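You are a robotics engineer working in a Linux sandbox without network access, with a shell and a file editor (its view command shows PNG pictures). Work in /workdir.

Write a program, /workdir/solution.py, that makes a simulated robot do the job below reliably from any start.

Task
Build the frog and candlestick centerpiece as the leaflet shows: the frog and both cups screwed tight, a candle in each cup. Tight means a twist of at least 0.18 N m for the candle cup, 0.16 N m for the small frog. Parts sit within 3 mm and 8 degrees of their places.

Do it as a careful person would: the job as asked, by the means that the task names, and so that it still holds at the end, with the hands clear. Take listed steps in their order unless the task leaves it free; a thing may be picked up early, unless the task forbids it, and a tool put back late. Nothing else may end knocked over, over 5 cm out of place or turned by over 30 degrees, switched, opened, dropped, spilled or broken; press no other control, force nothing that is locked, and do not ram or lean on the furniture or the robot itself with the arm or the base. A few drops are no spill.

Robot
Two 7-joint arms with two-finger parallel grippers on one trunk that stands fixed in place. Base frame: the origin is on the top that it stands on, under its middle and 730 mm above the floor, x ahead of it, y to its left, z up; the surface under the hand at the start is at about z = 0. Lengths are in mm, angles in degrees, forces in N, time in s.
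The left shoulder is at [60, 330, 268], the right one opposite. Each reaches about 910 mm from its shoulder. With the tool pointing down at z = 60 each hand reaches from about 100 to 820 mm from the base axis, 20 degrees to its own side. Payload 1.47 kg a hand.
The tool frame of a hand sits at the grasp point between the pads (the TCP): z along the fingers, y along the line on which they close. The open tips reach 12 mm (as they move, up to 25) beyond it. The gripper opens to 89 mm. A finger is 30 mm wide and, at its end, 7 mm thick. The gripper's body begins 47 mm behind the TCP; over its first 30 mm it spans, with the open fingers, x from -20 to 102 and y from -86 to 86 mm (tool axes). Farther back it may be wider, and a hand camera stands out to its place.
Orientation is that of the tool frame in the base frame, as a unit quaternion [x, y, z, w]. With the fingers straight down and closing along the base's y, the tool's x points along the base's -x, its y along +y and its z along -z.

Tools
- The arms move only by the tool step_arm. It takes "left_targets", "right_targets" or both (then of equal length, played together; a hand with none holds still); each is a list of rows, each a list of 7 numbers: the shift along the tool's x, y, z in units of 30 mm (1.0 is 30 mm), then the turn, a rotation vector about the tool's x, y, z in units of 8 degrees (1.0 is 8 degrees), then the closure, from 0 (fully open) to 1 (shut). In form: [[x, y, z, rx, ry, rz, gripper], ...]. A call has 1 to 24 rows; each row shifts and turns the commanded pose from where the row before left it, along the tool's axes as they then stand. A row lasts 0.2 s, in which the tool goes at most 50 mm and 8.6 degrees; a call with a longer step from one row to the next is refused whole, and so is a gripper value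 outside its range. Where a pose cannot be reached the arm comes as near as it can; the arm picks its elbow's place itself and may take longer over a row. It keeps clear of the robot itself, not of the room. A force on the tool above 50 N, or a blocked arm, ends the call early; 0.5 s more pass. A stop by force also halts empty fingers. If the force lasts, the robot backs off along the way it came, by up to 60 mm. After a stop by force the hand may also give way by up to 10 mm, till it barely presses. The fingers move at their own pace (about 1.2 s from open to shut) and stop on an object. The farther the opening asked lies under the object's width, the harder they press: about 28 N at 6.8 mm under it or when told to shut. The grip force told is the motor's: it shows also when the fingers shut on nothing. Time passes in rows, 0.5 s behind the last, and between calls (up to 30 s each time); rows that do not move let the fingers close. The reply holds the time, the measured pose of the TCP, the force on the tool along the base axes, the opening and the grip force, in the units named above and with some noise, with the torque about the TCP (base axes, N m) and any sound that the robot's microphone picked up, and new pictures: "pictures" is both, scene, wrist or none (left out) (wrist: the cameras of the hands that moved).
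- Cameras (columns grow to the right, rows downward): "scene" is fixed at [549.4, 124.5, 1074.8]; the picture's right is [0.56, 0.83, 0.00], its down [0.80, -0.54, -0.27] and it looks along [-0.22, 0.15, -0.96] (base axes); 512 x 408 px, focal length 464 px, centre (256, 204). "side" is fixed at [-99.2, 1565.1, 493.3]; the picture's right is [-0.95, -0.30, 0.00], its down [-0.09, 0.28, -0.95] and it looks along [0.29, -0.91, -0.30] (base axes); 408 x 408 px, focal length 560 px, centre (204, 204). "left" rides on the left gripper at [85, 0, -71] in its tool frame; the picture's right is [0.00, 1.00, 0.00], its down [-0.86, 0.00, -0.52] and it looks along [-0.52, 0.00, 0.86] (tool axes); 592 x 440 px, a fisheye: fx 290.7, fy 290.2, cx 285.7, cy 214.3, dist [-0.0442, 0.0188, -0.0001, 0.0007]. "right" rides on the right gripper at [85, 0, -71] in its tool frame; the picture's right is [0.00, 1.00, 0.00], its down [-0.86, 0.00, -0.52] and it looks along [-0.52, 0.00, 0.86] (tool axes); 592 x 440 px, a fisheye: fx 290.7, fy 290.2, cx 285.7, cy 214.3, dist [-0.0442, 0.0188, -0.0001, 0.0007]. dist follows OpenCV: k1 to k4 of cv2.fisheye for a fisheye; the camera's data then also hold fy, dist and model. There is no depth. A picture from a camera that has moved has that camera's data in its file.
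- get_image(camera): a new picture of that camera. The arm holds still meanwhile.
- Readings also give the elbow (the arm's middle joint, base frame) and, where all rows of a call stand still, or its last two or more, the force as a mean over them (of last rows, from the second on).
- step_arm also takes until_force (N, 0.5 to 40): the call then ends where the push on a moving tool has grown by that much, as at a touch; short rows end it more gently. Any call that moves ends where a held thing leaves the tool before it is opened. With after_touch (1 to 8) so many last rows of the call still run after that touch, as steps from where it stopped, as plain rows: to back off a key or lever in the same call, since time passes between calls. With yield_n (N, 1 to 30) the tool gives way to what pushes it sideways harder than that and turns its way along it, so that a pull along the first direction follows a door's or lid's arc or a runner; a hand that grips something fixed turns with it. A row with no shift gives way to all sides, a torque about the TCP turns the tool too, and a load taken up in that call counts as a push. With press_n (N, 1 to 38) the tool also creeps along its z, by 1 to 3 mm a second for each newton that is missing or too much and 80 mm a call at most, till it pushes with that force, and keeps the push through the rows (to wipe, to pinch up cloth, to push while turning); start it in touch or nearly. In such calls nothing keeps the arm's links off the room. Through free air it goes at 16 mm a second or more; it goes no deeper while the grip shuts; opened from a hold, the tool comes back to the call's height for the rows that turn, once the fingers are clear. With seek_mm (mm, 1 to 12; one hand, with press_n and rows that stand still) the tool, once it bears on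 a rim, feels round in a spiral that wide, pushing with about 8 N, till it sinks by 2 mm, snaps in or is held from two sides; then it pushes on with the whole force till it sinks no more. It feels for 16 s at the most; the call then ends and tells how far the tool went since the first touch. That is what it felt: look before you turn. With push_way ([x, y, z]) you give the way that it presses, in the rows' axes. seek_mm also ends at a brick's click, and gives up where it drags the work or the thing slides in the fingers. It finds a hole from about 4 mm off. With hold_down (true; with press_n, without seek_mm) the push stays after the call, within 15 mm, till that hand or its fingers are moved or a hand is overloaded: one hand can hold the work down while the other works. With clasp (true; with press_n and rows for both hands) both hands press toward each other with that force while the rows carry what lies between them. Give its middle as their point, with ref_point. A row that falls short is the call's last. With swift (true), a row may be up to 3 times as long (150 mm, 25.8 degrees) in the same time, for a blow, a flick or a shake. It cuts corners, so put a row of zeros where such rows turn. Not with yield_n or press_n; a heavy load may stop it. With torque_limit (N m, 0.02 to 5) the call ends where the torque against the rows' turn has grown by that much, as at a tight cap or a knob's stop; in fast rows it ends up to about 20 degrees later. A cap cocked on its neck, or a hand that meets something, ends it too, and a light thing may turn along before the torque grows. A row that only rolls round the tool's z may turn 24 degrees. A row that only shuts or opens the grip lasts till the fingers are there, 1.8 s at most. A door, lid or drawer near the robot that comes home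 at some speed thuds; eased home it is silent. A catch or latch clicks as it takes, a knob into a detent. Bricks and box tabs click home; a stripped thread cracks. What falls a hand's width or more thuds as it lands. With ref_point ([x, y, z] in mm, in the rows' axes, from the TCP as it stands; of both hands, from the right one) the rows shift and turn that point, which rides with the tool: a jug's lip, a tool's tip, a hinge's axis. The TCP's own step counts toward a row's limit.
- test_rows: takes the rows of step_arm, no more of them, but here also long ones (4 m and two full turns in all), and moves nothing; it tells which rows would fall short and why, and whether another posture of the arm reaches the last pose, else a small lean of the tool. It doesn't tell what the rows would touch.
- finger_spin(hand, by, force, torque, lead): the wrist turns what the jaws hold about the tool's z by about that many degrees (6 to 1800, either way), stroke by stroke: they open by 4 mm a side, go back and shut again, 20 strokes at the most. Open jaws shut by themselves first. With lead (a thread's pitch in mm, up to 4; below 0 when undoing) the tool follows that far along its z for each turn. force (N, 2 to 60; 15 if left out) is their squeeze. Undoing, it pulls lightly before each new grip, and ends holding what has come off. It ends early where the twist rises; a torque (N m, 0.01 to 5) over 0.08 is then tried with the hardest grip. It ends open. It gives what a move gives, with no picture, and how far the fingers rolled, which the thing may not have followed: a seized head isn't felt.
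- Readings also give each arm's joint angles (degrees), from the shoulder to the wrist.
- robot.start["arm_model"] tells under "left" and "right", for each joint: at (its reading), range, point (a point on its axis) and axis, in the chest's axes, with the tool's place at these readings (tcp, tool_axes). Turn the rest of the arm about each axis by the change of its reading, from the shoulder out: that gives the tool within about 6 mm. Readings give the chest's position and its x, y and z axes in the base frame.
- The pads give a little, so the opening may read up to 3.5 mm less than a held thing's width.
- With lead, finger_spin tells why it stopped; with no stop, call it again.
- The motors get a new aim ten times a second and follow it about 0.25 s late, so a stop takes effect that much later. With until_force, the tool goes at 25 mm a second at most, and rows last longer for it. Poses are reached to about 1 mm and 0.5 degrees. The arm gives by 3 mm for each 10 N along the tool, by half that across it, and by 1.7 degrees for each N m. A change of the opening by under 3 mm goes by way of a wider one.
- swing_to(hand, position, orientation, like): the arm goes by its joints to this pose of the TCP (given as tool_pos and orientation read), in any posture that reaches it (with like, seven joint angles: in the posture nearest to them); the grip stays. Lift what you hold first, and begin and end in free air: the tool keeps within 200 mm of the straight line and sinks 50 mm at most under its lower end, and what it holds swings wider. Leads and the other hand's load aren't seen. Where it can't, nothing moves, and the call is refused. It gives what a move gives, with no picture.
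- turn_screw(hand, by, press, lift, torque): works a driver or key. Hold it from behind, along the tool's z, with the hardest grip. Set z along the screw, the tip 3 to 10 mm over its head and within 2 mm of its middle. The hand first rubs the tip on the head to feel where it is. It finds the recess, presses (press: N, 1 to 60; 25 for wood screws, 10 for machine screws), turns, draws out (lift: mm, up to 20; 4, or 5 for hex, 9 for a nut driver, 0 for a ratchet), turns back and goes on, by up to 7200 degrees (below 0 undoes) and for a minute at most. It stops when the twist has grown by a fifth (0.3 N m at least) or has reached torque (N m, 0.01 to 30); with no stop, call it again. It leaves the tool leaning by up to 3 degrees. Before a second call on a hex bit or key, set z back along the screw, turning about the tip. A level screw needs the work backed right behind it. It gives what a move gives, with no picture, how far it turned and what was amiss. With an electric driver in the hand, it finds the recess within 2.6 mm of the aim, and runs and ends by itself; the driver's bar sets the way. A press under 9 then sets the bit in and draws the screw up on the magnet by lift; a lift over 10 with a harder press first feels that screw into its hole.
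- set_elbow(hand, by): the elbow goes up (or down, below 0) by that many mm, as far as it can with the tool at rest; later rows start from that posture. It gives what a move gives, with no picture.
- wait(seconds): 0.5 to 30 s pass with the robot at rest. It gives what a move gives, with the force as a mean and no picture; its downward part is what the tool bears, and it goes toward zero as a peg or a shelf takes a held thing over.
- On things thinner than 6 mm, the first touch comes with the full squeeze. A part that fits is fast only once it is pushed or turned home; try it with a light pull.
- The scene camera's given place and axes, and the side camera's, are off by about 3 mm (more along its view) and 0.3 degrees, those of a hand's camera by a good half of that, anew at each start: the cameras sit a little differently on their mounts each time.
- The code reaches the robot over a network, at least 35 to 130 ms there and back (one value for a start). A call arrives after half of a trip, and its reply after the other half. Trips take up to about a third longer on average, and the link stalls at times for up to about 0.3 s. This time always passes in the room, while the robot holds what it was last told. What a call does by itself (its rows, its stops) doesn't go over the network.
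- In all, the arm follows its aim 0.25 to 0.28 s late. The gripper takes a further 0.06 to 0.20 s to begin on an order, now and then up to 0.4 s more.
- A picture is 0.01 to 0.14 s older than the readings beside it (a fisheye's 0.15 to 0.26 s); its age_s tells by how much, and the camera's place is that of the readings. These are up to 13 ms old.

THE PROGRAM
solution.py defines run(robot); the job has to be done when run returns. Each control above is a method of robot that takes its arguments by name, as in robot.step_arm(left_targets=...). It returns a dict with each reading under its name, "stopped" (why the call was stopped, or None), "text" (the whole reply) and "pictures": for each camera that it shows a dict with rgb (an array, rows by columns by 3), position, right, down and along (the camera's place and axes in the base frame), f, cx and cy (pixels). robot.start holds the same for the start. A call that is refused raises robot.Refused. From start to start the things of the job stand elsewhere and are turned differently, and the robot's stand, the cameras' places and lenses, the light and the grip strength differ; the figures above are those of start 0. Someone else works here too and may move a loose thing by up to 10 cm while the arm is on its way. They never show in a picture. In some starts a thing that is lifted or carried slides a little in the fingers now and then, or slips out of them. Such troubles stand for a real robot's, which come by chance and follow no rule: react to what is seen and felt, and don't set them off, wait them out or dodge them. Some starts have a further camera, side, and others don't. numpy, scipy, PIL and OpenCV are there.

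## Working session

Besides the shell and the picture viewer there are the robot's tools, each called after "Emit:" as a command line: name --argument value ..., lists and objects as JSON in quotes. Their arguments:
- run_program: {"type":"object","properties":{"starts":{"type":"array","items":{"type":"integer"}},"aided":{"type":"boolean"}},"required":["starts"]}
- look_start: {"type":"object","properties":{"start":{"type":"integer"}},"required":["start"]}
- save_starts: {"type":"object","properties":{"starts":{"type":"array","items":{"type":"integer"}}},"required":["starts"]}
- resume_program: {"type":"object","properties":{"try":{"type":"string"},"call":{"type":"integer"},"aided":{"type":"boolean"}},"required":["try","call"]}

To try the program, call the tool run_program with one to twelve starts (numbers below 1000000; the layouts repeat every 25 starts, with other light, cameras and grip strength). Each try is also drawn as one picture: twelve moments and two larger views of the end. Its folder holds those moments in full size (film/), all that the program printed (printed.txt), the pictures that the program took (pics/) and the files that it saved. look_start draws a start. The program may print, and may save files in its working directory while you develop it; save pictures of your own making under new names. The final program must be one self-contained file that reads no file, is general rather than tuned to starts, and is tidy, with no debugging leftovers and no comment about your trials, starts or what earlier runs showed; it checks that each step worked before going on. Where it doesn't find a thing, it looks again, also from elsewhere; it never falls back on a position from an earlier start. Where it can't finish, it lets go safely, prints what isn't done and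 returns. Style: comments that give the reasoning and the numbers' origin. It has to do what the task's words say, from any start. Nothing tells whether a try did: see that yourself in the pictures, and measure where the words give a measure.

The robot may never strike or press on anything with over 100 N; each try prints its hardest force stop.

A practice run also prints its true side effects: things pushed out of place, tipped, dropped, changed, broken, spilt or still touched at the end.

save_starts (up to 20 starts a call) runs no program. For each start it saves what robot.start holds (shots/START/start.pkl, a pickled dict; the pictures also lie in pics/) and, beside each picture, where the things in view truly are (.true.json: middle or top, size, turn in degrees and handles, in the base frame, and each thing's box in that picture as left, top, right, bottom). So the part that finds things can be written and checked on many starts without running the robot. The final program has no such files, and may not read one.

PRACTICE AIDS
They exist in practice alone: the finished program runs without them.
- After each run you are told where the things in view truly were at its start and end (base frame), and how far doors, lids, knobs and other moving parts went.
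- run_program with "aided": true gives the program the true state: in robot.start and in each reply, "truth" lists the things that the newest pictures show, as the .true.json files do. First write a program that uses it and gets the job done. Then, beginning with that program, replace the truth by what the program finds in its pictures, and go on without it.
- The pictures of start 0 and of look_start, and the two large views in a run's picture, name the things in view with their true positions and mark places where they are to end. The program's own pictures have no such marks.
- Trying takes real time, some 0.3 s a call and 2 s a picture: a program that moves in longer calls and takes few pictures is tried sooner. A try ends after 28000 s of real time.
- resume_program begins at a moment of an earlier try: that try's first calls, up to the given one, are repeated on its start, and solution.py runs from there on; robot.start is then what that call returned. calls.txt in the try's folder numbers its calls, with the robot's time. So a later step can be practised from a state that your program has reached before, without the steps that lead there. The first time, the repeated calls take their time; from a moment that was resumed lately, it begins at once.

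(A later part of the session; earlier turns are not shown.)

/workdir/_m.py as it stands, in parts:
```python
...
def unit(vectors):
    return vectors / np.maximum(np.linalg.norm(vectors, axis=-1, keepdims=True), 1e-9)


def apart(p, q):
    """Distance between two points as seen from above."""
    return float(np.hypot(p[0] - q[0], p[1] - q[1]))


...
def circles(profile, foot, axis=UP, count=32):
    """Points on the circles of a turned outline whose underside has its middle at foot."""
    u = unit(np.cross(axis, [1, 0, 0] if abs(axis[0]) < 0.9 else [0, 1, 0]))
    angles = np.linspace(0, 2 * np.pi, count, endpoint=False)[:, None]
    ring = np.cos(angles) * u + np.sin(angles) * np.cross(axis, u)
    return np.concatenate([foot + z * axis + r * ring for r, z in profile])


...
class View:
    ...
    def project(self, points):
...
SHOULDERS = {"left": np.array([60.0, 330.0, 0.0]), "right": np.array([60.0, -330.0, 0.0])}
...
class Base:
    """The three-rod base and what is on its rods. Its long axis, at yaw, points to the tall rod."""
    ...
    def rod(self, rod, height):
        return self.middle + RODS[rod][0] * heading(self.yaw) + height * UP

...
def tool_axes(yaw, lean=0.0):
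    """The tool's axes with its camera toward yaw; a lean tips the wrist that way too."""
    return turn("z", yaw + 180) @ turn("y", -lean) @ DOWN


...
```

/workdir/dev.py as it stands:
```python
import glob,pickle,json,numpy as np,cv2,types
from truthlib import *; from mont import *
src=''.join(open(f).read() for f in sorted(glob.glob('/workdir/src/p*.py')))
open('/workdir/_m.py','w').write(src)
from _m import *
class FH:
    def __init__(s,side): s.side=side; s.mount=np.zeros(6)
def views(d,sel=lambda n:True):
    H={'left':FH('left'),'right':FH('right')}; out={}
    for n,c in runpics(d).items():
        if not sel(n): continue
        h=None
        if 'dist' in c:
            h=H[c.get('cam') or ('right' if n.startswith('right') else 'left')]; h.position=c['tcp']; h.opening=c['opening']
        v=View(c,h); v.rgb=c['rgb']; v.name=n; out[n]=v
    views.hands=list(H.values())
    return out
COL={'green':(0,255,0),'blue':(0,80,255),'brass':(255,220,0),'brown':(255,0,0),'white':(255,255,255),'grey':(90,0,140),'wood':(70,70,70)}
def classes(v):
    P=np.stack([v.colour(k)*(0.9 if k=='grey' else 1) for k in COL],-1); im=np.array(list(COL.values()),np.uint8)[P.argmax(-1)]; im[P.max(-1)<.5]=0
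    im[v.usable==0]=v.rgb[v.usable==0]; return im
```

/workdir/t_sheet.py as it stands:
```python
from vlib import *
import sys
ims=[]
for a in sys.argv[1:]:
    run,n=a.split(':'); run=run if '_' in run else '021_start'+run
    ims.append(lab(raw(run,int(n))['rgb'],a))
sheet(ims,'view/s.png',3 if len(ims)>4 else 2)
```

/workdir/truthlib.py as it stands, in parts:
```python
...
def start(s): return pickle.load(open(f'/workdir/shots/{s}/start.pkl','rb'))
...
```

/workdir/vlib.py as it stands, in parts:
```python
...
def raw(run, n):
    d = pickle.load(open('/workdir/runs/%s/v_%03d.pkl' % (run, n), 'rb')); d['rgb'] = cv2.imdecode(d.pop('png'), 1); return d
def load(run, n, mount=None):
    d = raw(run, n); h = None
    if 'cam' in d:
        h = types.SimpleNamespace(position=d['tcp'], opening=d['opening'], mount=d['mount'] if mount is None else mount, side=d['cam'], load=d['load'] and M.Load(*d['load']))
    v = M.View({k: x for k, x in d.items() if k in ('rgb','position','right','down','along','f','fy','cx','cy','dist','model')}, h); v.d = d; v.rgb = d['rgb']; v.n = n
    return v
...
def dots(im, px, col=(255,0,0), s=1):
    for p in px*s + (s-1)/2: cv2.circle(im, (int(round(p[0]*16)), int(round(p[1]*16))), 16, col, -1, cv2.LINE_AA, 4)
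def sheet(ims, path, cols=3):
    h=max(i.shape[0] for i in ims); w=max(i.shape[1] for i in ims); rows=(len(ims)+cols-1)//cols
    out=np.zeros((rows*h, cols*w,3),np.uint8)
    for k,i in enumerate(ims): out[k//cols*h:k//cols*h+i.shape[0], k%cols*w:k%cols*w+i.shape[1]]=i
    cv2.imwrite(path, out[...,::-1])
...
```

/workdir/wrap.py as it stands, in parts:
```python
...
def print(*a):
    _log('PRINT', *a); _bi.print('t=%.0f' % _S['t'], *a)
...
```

View /workdir/view/s.png

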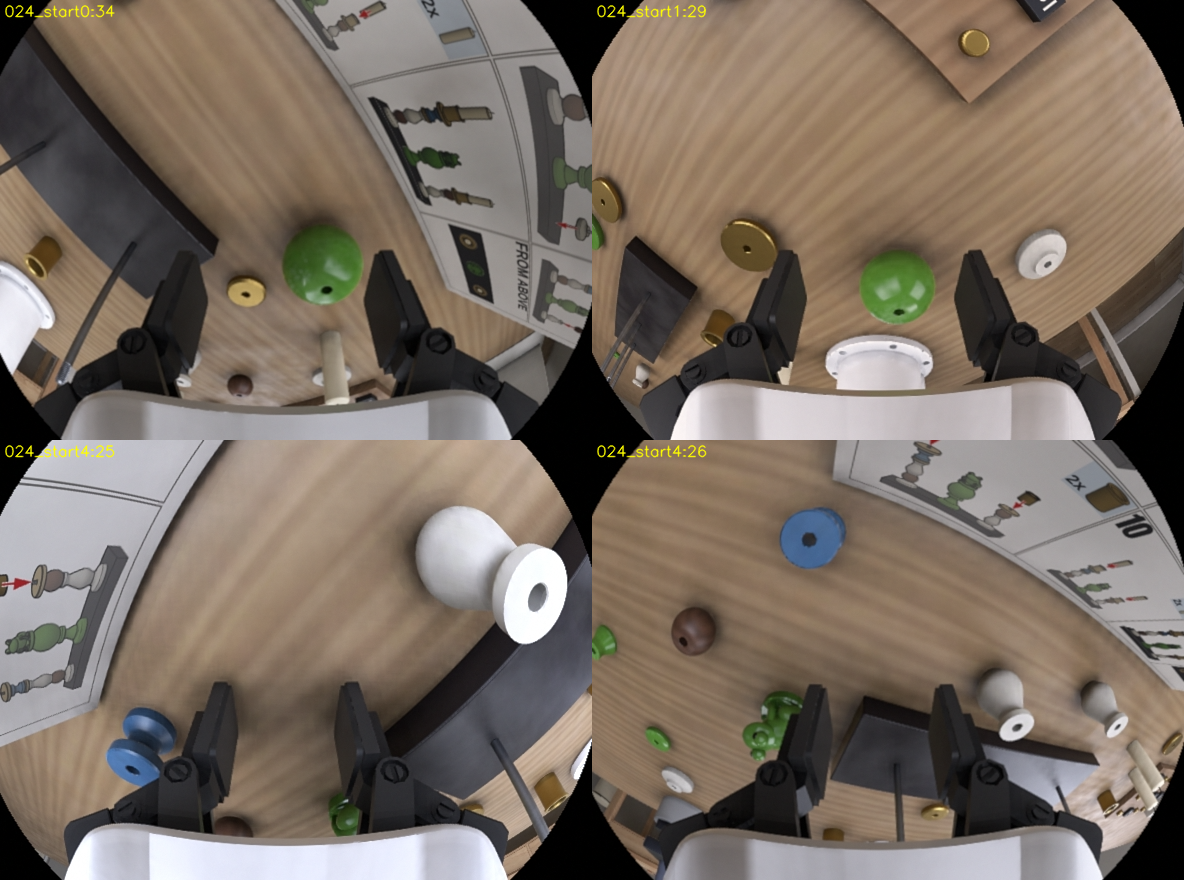

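```bash
cd /workdir; awk '$1>=196 && $1<=222' runs/024_start9/log.txt | cut -c1-200 | sed 's/  */ /g' | grep -v " step n=[0-9]* \[" ; awk '$1>=222 && $1<=236' runs/024_start9/log.txt | cut -c1-200 | sed 's/  */ /g'; echo ...;  awk '$1>=290 && $1<=312' runs/024_start9/log.txt | cut -c1-200 | sed 's/  */ /g'; python3 t_sheet.py 024_start7:56 024_start7:57 024_start7:81 024_start9:52 024_start9:80 024_start9:81 024_start9:82 024_start6:43 024_start6:44
```

```text
 198 421.8 >> look_for candle 
 206 442.3 = find_stray <<run_path>.Table object at 0x7ff3f8c6dfd0> (pic48, pic49, pic50) candle [294.1 198.4 48.7] -> Part(candle [282.1 200.3] 1.01 tilt 90 az 0)
 206 442.3 FOUND candle True Part(candle [282.1 200.3] 1.01 tilt 90 az 0) pic 48 ['short candle [287.0, 200.0, 11.0] yaw -90.0 tilt 90']
 206 442.3 >> pick candle middle 
 207 442.3 = choose [60] -> Way(4.3 left goal [290.9 200.3 30.5] yaw -0 lean 35)
 210 453.8 = still_there pic51 Part(candle [282.1 200.3] 1.01 tilt 90 az 0) -> True
 210 453.8 = locate_fallen pic51 Part(candle [282.1 200.3] 1.01 tilt 90 az 0) -> True
 211 462.3 l step n=2 until_force=3 [297.3 200.6 36.4] F [-0.2 -0.6 0. ] T0.03 op 35.2 0.0 q [-2 11] ['hardest press of base, trunk or arm so far: 86 N', 'stops so far: 1']
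 212 463.4 l step n=1 until_force=6 [291.5 199.3 32.2] F [ 1.1 0. -0.9] T0.02 op 35.4 0.0 q [-2 10] ['hardest press of base, trunk or arm so far: 86 N', 'stops so far: 1']
 213 464.1 l step n=1 until_force=6 [291.5 200.3 29.7] F [-0.5 0.6 0.9] T-0.02 op 35.4 0.0 q [-2 10] ['hardest press of base, trunk or arm so far: 86 N', 'stops so far: 1']
 214 464.9 l step n=1 until_force=6 [290.4 199.4 30.1] F [ 0.7 -0.1 0.4] T0.04 op 35.5 0.1 q [-2 10] ['hardest press of base, trunk or arm so far: 86 N', 'stops so far: 1']
 215 465.7 l step n=1 until_force=6 [290.2 200.3 30.7] F [ 0.3 -0.5 -0.1] T-0.04 op 35.5 0.1 q [-2 10] ['hardest press of base, trunk or arm so far: 86 N', 'stops so far: 1']
 216 465.7 = still_there pic52 Part(candle [282.1 200.3] 1.01 tilt 90 az 0) -> False
 218 468.7 PRINT candle the candle is not between the fingers
 218 468.7 >> pick candle middle 
 219 468.7 = choose [60] -> Way(2.0 left goal [282.3 200.3 26.4] yaw -0 lean 0)
 221 478.6 l step n=7 until_force=6 [282.8 201.2 84.8] F [-0.2 0. 0.4] T-0.04 op 35.5 0.0 q [ 7 27] ['hardest press of base, trunk or arm so far: 86 N', 'stops so far: 1']
 222 478.6 = still_there pic53 Part(candle [282. 200.] 1.01 tilt 90 az 0) -> True
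 222 478.6 = locate_fallen pic53 Part(candle [282.1 200.3] 1.01 tilt 90 az 0) -> True
 222 478.6 = still_there pic53 Part(candle [282. 200.] 1.01 tilt 90 az 0) -> True
 222 478.6 = locate_fallen pic53 Part(candle [282.1 200.3] 1.01 tilt 90 az 0) -> True
 223 487.0 l step n=2 until_force=3 [281.1 201.3 33.4] F [1.4 0.5 0.3] T0.00 op 35.5 0.0 q [ 8 27] ['hardest press of base, trunk or arm so far: 86 N', 'stops so far: 1']
 224 487.8 l step n=1 until_force=6 [282.7 199.8 28. ] F [ 0.2 -0.1 0.6] T0.01 op 35.0 0.1 q [ 8 27] ['hardest press of base, trunk or arm so far: 86 N', 'stops so far: 1']
 225 488.5 l step n=1 until_force=6 [282.6 199.9 27. ] F [-1.1 -1. 0.1] T-0.03 op 35.4 0.1 q [ 8 27] ['hardest press of base, trunk or arm so far: 86 N', 'stops so far: 1']
 226 488.5 = still_there pic54 Part(candle [282. 200.] 1.01 tilt 90 az 0) -> True
 227 489.8 l step n=1 [282.5 199.9 26.9] F [ 0.1 -0.1 -0.3] T0.02 op 21.0 24.0 q [ 8 27] ['hardest press of base, trunk or arm so far: 86 N', 'stops so far: 1']
 227 489.8 mounts [ 0.08 -0.78 -0.22 0.04 0.01 -0.1 ] [ 0.82 -0.91 -0.56 0.06 -0.06 0.07]
 228 490.7 l step n=1 [282.5 200.1 30.7] F [ 0.8 -1. -0.6] T0.04 op 21.0 24.2 q [ 8 27] ['hardest press of base, trunk or arm so far: 86 N', 'stops so far: 1']
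 229 491.9 l step n=3 [282.1 200.2 86.1] F [-0.6 0.4 0.1] T0.02 op 21.0 23.4 q [ 7 26] ['hardest press of base, trunk or arm so far: 86 N', 'stops so far: 1']
 230 493.4 l step n=5 [282.1 198.9 268.3] F [ 0. -0.1 -0.6] T0.00 op 21.0 23.5 q [ 4 27] ['hardest press of base, trunk or arm so far: 86 N', 'stops so far: 1']
 230 493.4 >> set_down left[candle [-36.9 -0. 33. ] -65.0]~ middle 
 231 493.4 = choose [255] -> Way(8.6 left goal [517.9 322.8 47.4] yaw -11 lean -65)
 232 496.7 l step n=7 [520.3 322.1 268.2] F [-0.7 0.1 -0.1] T-0.01 op 21.0 23.8 q [-15 -10] ['hardest press of base, trunk or arm so far: 86 N', 'stops so far: 1']
 233 499.6 l step n=11 [517.8 321. 105.6] F [-0.1 0.1 0.6] T0.00 op 21.0 23.8 q [-124 -46] ['hardest press of base, trunk or arm so far: 86 N', 'stops so far: 1']
 234 502.2 l step n=2 until_force=3 [517.7 321.9 53.6] F [-1. 0.1 0.1] T0.02 op 21.0 23.6 q [-134 -51] ['hardest press of base, trunk or arm so far: 86 N', 'stops so far: 1']
 235 503.0 l step n=1 until_force=3 [517.7 323.3 53.1] F [-0.5 -0.3 -0.5] T-0.02 op 21.0 23.7 q [-134 -51] ['hardest press of base, trunk or arm so far: 86 N', 'stops so far: 1']
 236 504.9 l step n=6 until_force=2 [518.3 322. 47.1] F [ 0.8 -0.7 0. ] T-0.02 op 21.0 23.8 q [-135 -52] ['hardest press of base, trunk or arm so far: 86 N', 'stops so far: 1', "stopped in ro
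...
 290 595.5 = find_stray <<run_path>.Table object at 0x7ff3f8c6dfd0> [25] candle [518.3 321.9 47.1] -> Part(candle [561.5 312.8] 0.83 tilt 90 az -15)
 290 595.5 FOUND candle True Part(candle [561.5 312.8] 0.83 tilt 90 az -15) pic 55 ['short candle [566.0, 312.0, 11.0] yaw -102.0 tilt 90']
 290 595.5 >> pick candle middle 
 291 602.6 r step n=4 [ 58.2 -709.6 339.5] F [ 0.5 0.7 -0.5] T0.02 op 88.8 0.0 q [-45 -48] ['hardest press of base, trunk or arm so far: 86 N', 'stops so far: 1']
 292 602.6 = choose [25] -> Way(-5.0 left goal [561.7 312.7 26.4] yaw -32 lean 0)
 293 607.7 l step n=17 [558.8 313.3 269.8] F [ 0.4 0.2 -0.4] T-0.02 op 36.2 0.1 q [-15 -31] ['hardest press of base, trunk or arm so far: 86 N', 'stops so far: 1']
 294 616.8 l step n=7 until_force=6 [560.4 312.1 87. ] F [-0.2 0.4 0.4] T0.00 op 36.2 0.0 q [-16 -35] ['hardest press of base, trunk or arm so far: 86 N', 'stops so far: 1']
 295 616.8 = still_there pic80 Part(candle [560.9 312.3] 0.83 tilt 90 az -15) -> True
 295 616.8 = locate_fallen pic80 Part(candle [561.5 312.8] 0.83 tilt 90 az -15) -> True
 296 626.8 l step n=2 until_force=3 [559.9 312.2 32.9] F [-0.4 0.2 0.2] T-0.01 op 36.2 0.1 q [-14 -37] ['hardest press of base, trunk or arm so far: 86 N', 'stops so far: 1']
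 297 627.6 l step n=1 until_force=6 [560.8 312.3 28.6] F [ 0.2 -0.1 0. ] T0.00 op 36.2 0.1 q [-14 -37] ['hardest press of base, trunk or arm so far: 86 N', 'stops so far: 1']
 298 628.5 l step n=1 until_force=6 [561.6 312.2 27.1] F [ 0. -0.1 0. ] T-0.03 op 36.2 0.0 q [-14 -37] ['hardest press of base, trunk or arm so far: 86 N', 'stops so far: 1']
 299 628.5 = still_there pic81 Part(candle [560.9 312.3] 0.83 tilt 90 az -15) -> True
 300 630.0 l step n=1 [561.3 312.3 26.9] F [-0.5 -0.2 0.2] T0.00 op 21.5 23.7 q [-14 -37] ['hardest press of base, trunk or arm so far: 86 N', 'stops so far: 1']
 300 630.0 mounts [ 0.08 -0.78 -0.22 0.04 0.01 -0.1 ] [ 0.82 -0.91 -0.56 0.06 -0.06 0.07]
 301 630.9 l step n=1 [561.1 312. 31.1] F [ 0.5 -0.3 -0.5] T0.00 op 21.5 24.0 q [-14 -37] ['hardest press of base, trunk or arm so far: 86 N', 'stops so far: 1']
 302 632.1 l step n=3 [561.6 311.9 86.2] F [ 0.7 -0.7 0.2] T-0.01 op 21.5 23.8 q [-15 -35] ['hardest press of base, trunk or arm so far: 86 N', 'stops so far: 1']
 303 633.6 l step n=5 [558.4 314.5 270.1] F [ 0.4 0.3 -0.5] T0.01 op 21.5 24.2 q [-16 -31] ['hardest press of base, trunk or arm so far: 86 N', 'stops so far: 1']
 303 633.6 >> set_down left[candle [-36.8 0. 33. ] -65.0]~ middle 
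 304 633.6 = choose [255] -> Way(8.2 left goal [440.2 308.1 47.3] yaw -34 lean -65)
 305 636.5 l step n=3 [439.4 308.6 268.7] F [ 0.1 -0.9 0.3] T-0.01 op 21.5 23.6 q [-15 -26] ['hardest press of base, trunk or arm so far: 86 N', 'stops so far: 1']
 306 639.2 l step n=11 [440.5 309.4 106.5] F [0.7 0.4 0.7] T0.01 op 21.5 24.2 q [-104 -94] ['hardest press of base, trunk or arm so far: 86 N', 'stops so far: 1']
 307 641.9 l step n=2 until_force=3 [440.1 309.3 53.3] F [-0.7 0.4 0.4] T-0.03 op 21.5 23.8 q [-119 -103] ['hardest press of base, trunk or arm so far: 86 N', 'stops so far: 1']
 308 642.6 l step n=1 until_force=3 [440.1 308.1 53.3] F [ 0.9 0.3 -0.8] T0.01 op 21.5 24.0 q [-119 -103] ['hardest press of base, trunk or arm so far: 86 N', 'stops so far: 1']
 309 644.7 l step n=6 until_force=2 [440.1 307.2 47.3] F [-0.3 0.4 1. ] T-0.01 op 21.5 24.2 q [-120 -104] ['hardest press of base, trunk or arm so far: 86 N', 'stops so far: 1', "stopped in ro
 310 645.8 l step n=1 [440.1 307.2 47.3] F [0.9 0.9 0.9] T0.00 op 36.4 0.1 q [-120 -104] ['hardest press of base, trunk or arm so far: 86 N', 'stops so far: 1']
 311 647.2 l step n=4 [439.9 307. 107.4] F [ 0.4 0. -0.8] T-0.01 op 36.4 0.1 q [-104 -93] ['hardest press of base, trunk or arm so far: 86 N', 'stops so far: 1']
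 312 649.7 l step n=9 [439.7 310.3 269. ] F [-0.6 0.2 0.4] T-0.03 op 36.4 0.0 q [-12 -28] ['hardest press of base, trunk or arm so far: 86 N', 'stops so far: 1']
 312 649.7 >> look_for candle 
```

View /workdir/view/s.png

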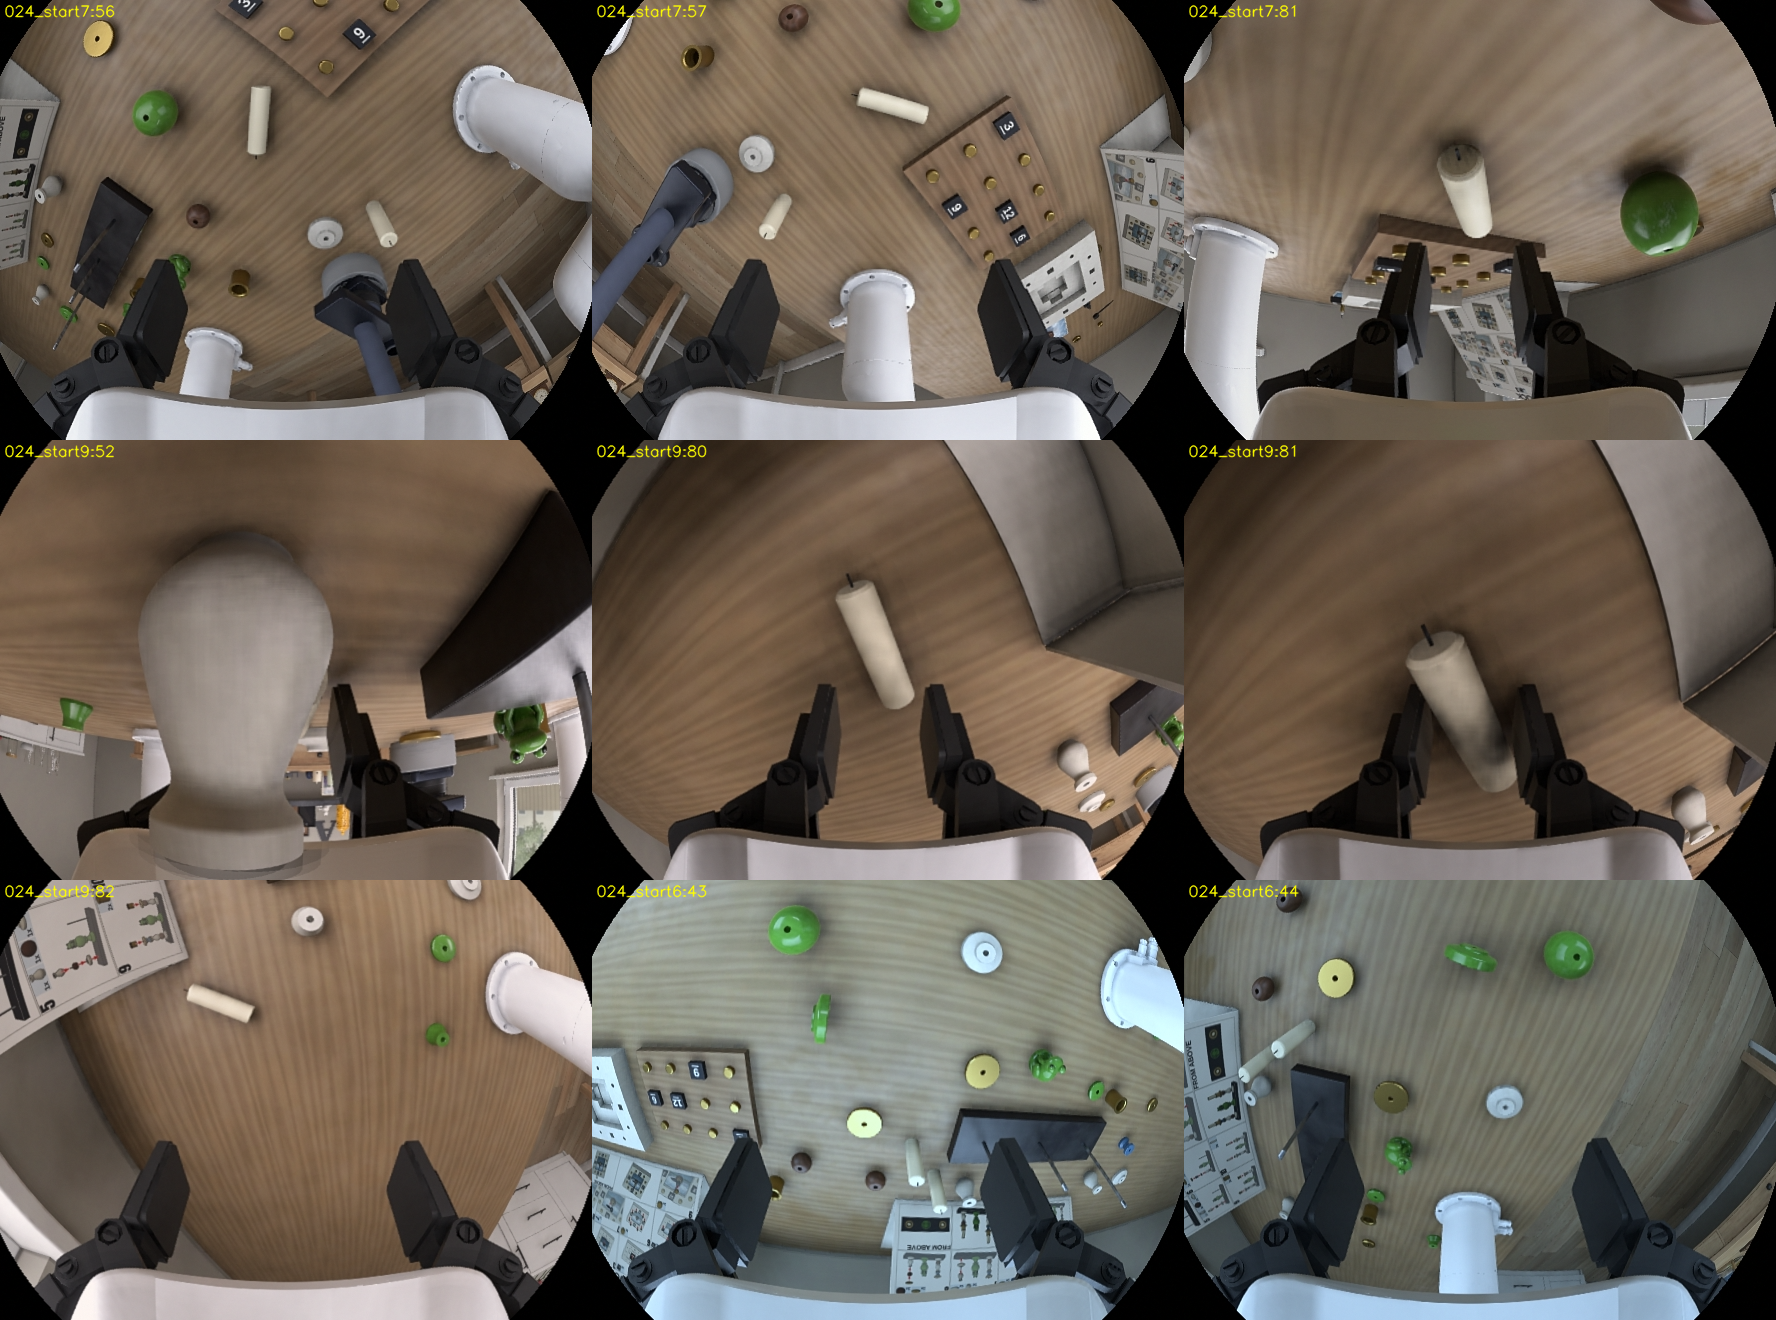

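```bash
cd /workdir; for d in runs/02[1-4]_*; do l=$(grep -m1 -n "hardest press" $d/log.txt | cut -d: -f1); [ -n "$l" ] && { echo == $d; sed -n "$((l-5)),$((l+1))p" $d/log.txt | cut -c1-330 | sed 's/  */ /g'; }; done; awk '$1>=125 && $1<=132' runs/024_start10/log.txt | cut -c1-260 | sed 's/  */ /g'
```

```text
== runs/024_start10
 287 609.6 >> set_down right[spool spindle [-22. 0. 21.2] -65.0]~ middle 
 288 609.6 = choose [272] -> Way(8.4 right goal [ 522.1 -441.2 28.9] yaw 7 lean -65)
 289 612.8 r step n=7 [ 521.4 -440.9 271.1] F [-0.2 0.4 0. ] T-0.02 op 29.5 28.1 q [108 20] ['stops so far: 1']
 290 615.6 r step n=11 [ 521.5 -440.4 90.1] F [ 0.5 -0.8 -0.2] T-0.01 op 29.5 27.5 q [67 37] ['stops so far: 1']
 291 618.2 r step n=2 until_force=3 [ 521.8 -441.1 38.2] F [-0.1 0. -1.2] T0.01 op 29.5 27.9 q [60 36] ['the right forearm leant on something, up to 7 N', 'stops so far: 1']
 292 619.0 r step n=1 until_force=3 [ 521.7 -440. 36.9] F [0.2 0.5 0.3] T0.01 op 29.5 28.0 q [60 36] ['the right forearm leant on something, up to 31 N', 'hardest press of base, trunk or arm so far: 31 N', 'stops so far: 1']
 293 619.8 r step n=1 until_force=3 [ 521.8 -439.8 37.3] F [-0.1 0. -0.2] T0.03 op 29.5 28.0 q [60 36] ['the right forearm leant on something, up to 39 N', 'hardest press of base, trunk or arm so far: 39 N', 'stops so far: 1']
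== runs/024_start3
 95 183.8 TOPPLE drip pan
 95 183.8 >> set_down left[drip pan [-30.7 0. 32.2] -75.0]~ middle 
 96 183.8 = choose [248] -> Way(-0.3 left goal [511.6 90.8 37.9] yaw -28 lean -75)
 97 188.2 l step n=10 [513.9 90.4 264.8] F [ 0.5 0.3 -0.6] T-0.02 op 48.7 27.4 q [3 0] 
 98 196.0 l step n=12 until_force=6 [512.7 91. 96.6] F [-0.7 0.3 -0.2] T-0.01 op 48.7 27.1 q [0 0] 
 99 198.9 l step n=2 until_force=3 [513.4 91.3 52.6] F [ 0.5 -0.2 -0.7] T0.05 op 48.7 27.0 q [0 0] ['the left wrist leant on something, up to 53 N', 'hardest press of base, trunk or arm so far: 51 N', 'stops so far: 1', 'stopped in row 2 (left hand): the arm was blocked (hand on something outside); the commanded pose is 
 100 200.1 l step n=1 [513.9 91.6 53. ] F [0.8 0. 1.2] T-0.02 op 63.7 0.2 q [0 0] ['the left wrist leant on something, up to 15 N', 'hardest press of base, trunk or arm so far: 51 N', 'stops so far: 1']
== runs/024_start7
 120 246.1 TOPPLE ball bead
 120 246.1 >> set_down left[ball bead [-21.1 0. 22.8] -65.0]~ middle 
 121 246.1 = choose [281] -> Way(8.8 left goal [266.8 -89.5 28.8] yaw -64 lean -65)
 122 248.7 l step n=2 [264.9 -90.6 269.5] F [ 0.3 0.4 -0.3] T-0.01 op 33.7 27.9 q [50 -1] 
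 123 252.2 l step n=11 [267.3 -90.6 89.3] F [ 0.2 -0.4 -0.1] T-0.02 op 33.7 28.2 q [-14 9] 
 124 255.1 l step n=2 until_force=3 [267.8 -89.4 41.4] F [ 0.4 -0.7 0.4] T-0.01 op 33.7 28.0 q [-13 11] ['the left forearm leant on something, up to 53 N', 'hardest press of base, trunk or arm so far: 51 N', 'stops so far: 1', 'stopped in row 2 (left hand): the arm was blocked (forearm on something outside); the commande
 125 256.3 l step n=1 [268.2 -89.4 41.8] F [ 0.3 -0.4 0.7] T0.01 op 47.8 0.0 q [-13 11] ['the left forearm leant on something, up to 25 N', 'hardest press of base, trunk or arm so far: 51 N', 'stops so far: 1']
== runs/024_start9
 63 116.6 TOPPLE finial foot
 63 116.6 >> set_down right[finial foot [-31.6 0. 28.8] -75.0]~ middle 
 64 116.6 = choose [254] -> Way(-0.3 right goal [ 533.2 -474.3 37.9] yaw -17 lean -75)
 65 119.9 r step n=6 [ 534.8 -474.3 270.5] F [-0.3 0.7 0. ] T0.02 op 55.7 23.3 q [-49 -4] 
 66 128.5 r step n=12 until_force=6 [ 533.5 -474.3 97.6] F [-1.1 0.4 0.4] T0.00 op 55.7 23.3 q [ 8 -6] 
 67 131.3 r step n=2 until_force=3 [ 534.1 -473.2 52.1] F [0.3 0.6 0. ] T-0.01 op 55.7 23.0 q [ 7 -6] ['the right forearm leant on something, up to 87 N', 'hardest press of base, trunk or arm so far: 86 N', 'stops so far: 1', 'stopped in row 2 (right hand): the arm was blocked (forearm on something outside); the commande
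 68 132.5 r step n=1 [ 534.1 -473. 52.4] F [-0.2 0.4 -0.8] T0.01 op 69.5 0.0 q [ 7 -6] ['hardest press of base, trunk or arm so far: 86 N', 'stops so far: 1']
 125 266.1 l step n=15 [ 61.1 713.4 338.8] F [-0.5 -0.1 0.1] T-0.01 op 89.1 0.1 q [-19 93] 
 126 266.1 = choose [246] -> Way(7.5 right goal [431. 259. 25.4] yaw 58 lean -65)
 127 272.6 r step n=24 [450.2 -73.5 284.1] F [-0.6 0.2 -0.5] T0.02 op 47.0 0.0 q [16 22] 
 128 274.7 r step n=7 [403.9 212.1 269. ] F [-0.6 -0.2 -0.4] T0.04 op 47.0 0.0 q [26 8] 
 129 277.0 r step n=11 [401.6 214.8 98.9] F [-1.5 -1.5 -2.4] T-0.01 op 47.0 0.1 q [-27 32] ['the right forearm leant on something, up to 111 N', 'stops so far: 1', 'stopped in row 9 (right hand): the arm was blocked; the commanded pose is now the measur
 130 279.7 r step n=7 [402.4 214.7 269.4] F [0.8 0.1 0.1] T-0.04 op 47.0 0.0 q [35 10] ['stops so far: 1']
 130 279.7 PRINT candle cup stopped in row 9 (right hand): the arm was blocked; the commanded pose is now the measured one
 130 279.7 >> pick candle cup middle 
 131 287.2 r step n=24 [ 279. -704.8 326.6] F [-0.1 -0.2 0.5] T-0.03 op 47.0 0.1 q [-22 12] ['stops so far: 1']
 132 288.7 r step n=5 [ 65. -710.1 338.7] F [0.6 0.1 0.1] T0.02 op 47.0 0.0 q [-30 21] ['stops so far: 1']grep: runs/022_start11/log.txt: No such file or directory
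```

```bash
cd /workdir; grep -H "leant on" runs/*/log.txt | sed 's/  */ /g; s/runs.//; s/.log.txt//' | cut -c1-190; cat kin.py | head -60; python3 - <<'E'
import pickle,numpy as np
s=pickle.load(open('/workdir/shots/0/start.pkl','rb'))
import json
print(json.dumps(s['arm_model']['left']))
E
```

```text
024_start10: 129 277.0 r step n=11 [401.6 214.8 98.9] F [-1.5 -1.5 -2.4] T-0.01 op 47.0 0.1 q [-27 32] ['the right forearm leant on something, up to 111 N', 'stops so far: 1', 'stopped in ro
024_start10: 291 618.2 r step n=2 until_force=3 [ 521.8 -441.1 38.2] F [-0.1 0. -1.2] T0.01 op 29.5 27.9 q [60 36] ['the right forearm leant on something, up to 7 N', 'stops so far: 1']
024_start10: 292 619.0 r step n=1 until_force=3 [ 521.7 -440. 36.9] F [0.2 0.5 0.3] T0.01 op 29.5 28.0 q [60 36] ['the right forearm leant on something, up to 31 N', 'hardest press of base, 
024_start10: 293 619.8 r step n=1 until_force=3 [ 521.8 -439.8 37.3] F [-0.1 0. -0.2] T0.03 op 29.5 28.0 q [60 36] ['the right forearm leant on something, up to 39 N', 'hardest press of base
024_start10: 294 620.8 r step n=1 until_force=3 [ 521.8 -438.9 38.6] F [ 0.4 -0.3 0.3] T-0.02 op 29.5 27.8 q [60 35] ['the right forearm leant on something, up to 44 N', 'hardest press of ba
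024_start10: 295 621.9 r step n=1 [ 521.8 -438.9 37.6] F [ 1.3 -0.2 0.3] T-0.02 op 44.3 0.0 q [60 36] ['the right forearm leant on something, up to 24 N', 'hardest press of base, trunk or ar
024_start3: 99 198.9 l step n=2 until_force=3 [513.4 91.3 52.6] F [ 0.5 -0.2 -0.7] T0.05 op 48.7 27.0 q [0 0] ['the left wrist leant on something, up to 53 N', 'hardest press of base, trunk 
024_start3: 100 200.1 l step n=1 [513.9 91.6 53. ] F [0.8 0. 1.2] T-0.02 op 63.7 0.2 q [0 0] ['the left wrist leant on something, up to 15 N', 'hardest press of base, trunk or arm so far: 51
024_start3: 101 201.3 l step n=3 [512.8 90. 96.8] F [0.7 0.7 0.1] T0.00 op 63.7 0.0 q [ 1 -1] ['the left wrist leant on something, up to 13 N', 'hardest press of base, trunk or arm so far: 5
024_start7: 124 255.1 l step n=2 until_force=3 [267.8 -89.4 41.4] F [ 0.4 -0.7 0.4] T-0.01 op 33.7 28.0 q [-13 11] ['the left forearm leant on something, up to 53 N', 'hardest press of base,
024_start7: 125 256.3 l step n=1 [268.2 -89.4 41.8] F [ 0.3 -0.4 0.7] T0.01 op 47.8 0.0 q [-13 11] ['the left forearm leant on something, up to 25 N', 'hardest press of base, trunk or arm so
024_start7: 126 257.5 l step n=3 [268.2 -88.5 87.9] F [-0.2 -0.3 0. ] T0.00 op 47.8 0.1 q [-14 9] ['the left forearm leant on something, up to 24 N', 'hardest press of base, trunk or arm so 
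024_start9: 67 131.3 r step n=2 until_force=3 [ 534.1 -473.2 52.1] F [0.3 0.6 0. ] T-0.01 op 55.7 23.0 q [ 7 -6] ['the right forearm leant on something, up to 87 N', 'hardest press of base, 
import numpy as np
from scipy.spatial.transform import Rotation as Rot
def fk(m,q):
    R=np.eye(3); t=np.zeros(3); pts=[]; axes=[]
    for a,p,ax,v in zip(m['at'],m['point'],m['axis'],q):
        p=R@np.array(p)+t; ax=R@np.array(ax); ax/=np.linalg.norm(ax); pts.append(p); axes.append(ax)
        Q=Rot.from_rotvec(ax*np.radians(v-a)).as_matrix()
        R=Q@R; t=Q@(t-p)+p
    return R@np.array(m['tcp'])+t, R@np.array(m['tool_axes']).T, np.array(pts), np.array(axes)
{"at": [-76.47, -19.54, 45.57, 124.73, 14.79, 69.79, 142.19], "range": [[-175.0, 175.0], [-116.0, 118.0], [-175.0, 175.0], [-3.0, 181.0], [-175.0, 175.0], [-95.0, 178.0], [-175.0, 175.0]], "point": [[60.0, 330.0, 0.0], [60.0, 330.0, 0.0], [37.1, 234.7, 276.2], [81.6, 259.6, 288.5], [368.3, 456.9, 240.8], [368.3, 456.9, 240.8], [428.4, 503.4, 143.9]], "axis": [[0.0, 0.0, -1.0], [-0.9723, 0.2339, 0.0], [0.0782, 0.3251, -0.9424], [-0.5232, 0.8181, 0.2388], [-0.742, -0.5751, 0.3446], [-0.6129, 0.7902, -0.0009], [-0.0013, 0.0001, 1.0]], "slides": [false, false, false, false, false, false, false], "tcp": [428.6, 503.4, -5.9], "tool_axes": [[-1.0, 0.0001, -0.0013], [0.0001, 1.0, -0.0001], [0.0013, -0.0001, -1.0]]}
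```

View /workdir/start0/pics/000_side.png

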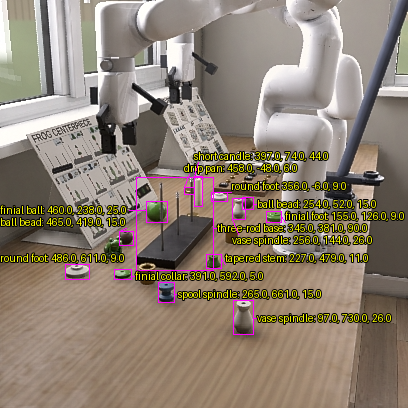

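```bash
cd /workdir; cat > t_x.py <<'E'
from vlib import *
ims=[]
for run,n,tcp,yaw,lean,side in (('024_start10',33,[401.6,214.8,98.9],58,-58,'right'),('024_start10',61,[521.8,-441.1,38.2],7,-65,'right'),('024_start7',34,[267.8,-89.4,41.4],-64,-65,'left')):
    d=raw(run,n); ax=M.tool_axes(yaw,lean); W=np.array(tcp)-247*ax[:,2]; h=M.unit((M.SHOULDERS[side]-W)*[1,1,0]); dd=M.unit(h-(h@ax[:,2])*ax[:,2]); J=W+76*dd
    print(run,'W',W.round(),'J6',J.round(),'base',d['base'])
    B=M.Base(*d['base'],d['stacks']); print('  rods',[B.rod(r,0).round() for r in M.RODS])
    print('  near',[(p[0],p[1].round()) for p in d['parts'] if M.apart(p[1],J)<140])
    v=load(run,1); im=cv2.resize(v.rgb,None,fx=1.5,fy=1.5)
    dots(im,v.project(np.array([tcp,W,J])*[1,1,0]),(255,0,0),1.5); dots(im,v.project(M.circles([(50,0)],J*[1,1,0])),(255,0,255),1.5); ims.append(im)
sheet(ims,'view/s.png',2)
E
python3 t_x.py; head -c 1500 runs/024_start10/calls.txt
```

```text
024_start10 W [291.  37. 230.] J6 [269.   3. 165.] base (array([ 339.36507937, -132.12698413,    0.        ]), np.float64(88.05820105820106))
  rods [array([343., -27.,   0.]), array([ 339., -132.,    0.]), array([ 336., -237.,    0.])]
  near [('drip pan', array([269., 110.,   0.])), ('vase spindle', array([237., -10.,   0.])), ('tapered stem', array([251., -87.,   0.]))]
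024_start10 W [ 300. -468.  143.] J6 [ 276. -404.  109.] base (array([ 339.36507937, -132.12698413,    0.        ]), np.float64(88.05820105820106))
  rods [array([343., -27.,   0.]), array([ 339., -132.,    0.]), array([ 336., -237.,    0.])]
  near [('candle', array([ 238., -342.,    0.])), ('candle', array([ 298., -328.,    0.])), ('drip pan', array([ 228., -418.,    0.])), ('frog', array([ 398., -360.,    0.])), ('finial ball', array([ 314., -501.,    0.]))]
024_start7 W [170. 112. 146.] J6 [154. 140.  77.] base (array([349.71428571, 253.20634921,   0.        ]), np.float64(91.2973892454111))
  rods [array([347., 358.,   0.]), array([350., 253.,   0.]), array([352., 148.,   0.])]
  near [('ball bead', array([184., 254.,   0.])), ('candle cup', array([134., 117.,   0.])), ('frog', array([225., 166.,   0.]))]
1 1.0 s step_arm
2 3.9 s step_arm
3 10.1 s step_arm
4 10.8 s step_arm
5 11.1 s get_image
6 13.3 s step_arm
7 13.3 s get_image
8 15.6 s step_arm
9 15.6 s get_image
10 17.9 s step_arm
11 18.0 s get_image
12 20.2 s step_arm
13 20.3 s get_image
14 22.6 s step_arm
15 22.6 s get_image
16 26.3 s step_arm
17 26.3 s get_image
18 30.0 s step_arm
19 30.0 s get_image
20 32.3 s step_arm
21 32.3 s get_image
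22 34.6 s step_arm
23 34.6 s get_image
24 36.9 s step_arm
25 36.9 s get_image
26 39.2 s step_arm
27 39.2 s get_image
28 40.3 s step_arm
29 42.4 s step_arm
30 42.5 s get_image
31 44.7 s step_arm
32 44.8 s get_image
33 47.0 s step_arm
34 47.1 s get_image
35 49.4 s step_arm
36 49.4 s get_image
37 51.7 s step_arm
38 51.7 s get_image
39 55.4 s step_arm
40 55.5 s get_image
41 59.1 s step_arm
42 59.2 s get_image
43 61.5 s step_arm
44 61.6 s get_image
45 63.9 s step_arm
46 63.9 s get_image
47 66.2 s step_arm
48 66.2 s get_image
49 68.5 s step_arm
50 68.6 s get_image
51 99.7 s step_arm
52 100.0 s test_rows
53 105.5 s step_arm
54 110.3 s step_arm
55 112.2 s step_arm
56 112.3 s get_image
57 115.9 s step_arm
58 116.7 s step_arm
59 117.5 s step_arm
60 117.5 s get_image
61 119.0 s step_arm
62 119.9 s step_arm
63 121.4 s step_arm
64 123.0 s step_arm
65 124.0 s test_rows
66 128.7 s step_arm
67 131.4 s step_arm
68 134.2 s step_arm
69 135.0 s step_arm
70 135.8 s step_arm
71 137.6 s step_arm
72 138.7 s step_arm
73 140.1 s step_arm
74 143.2 s step_arm
75 147.8 s step_arm
76 147.9 s get_image
77 151.9 s ste
```

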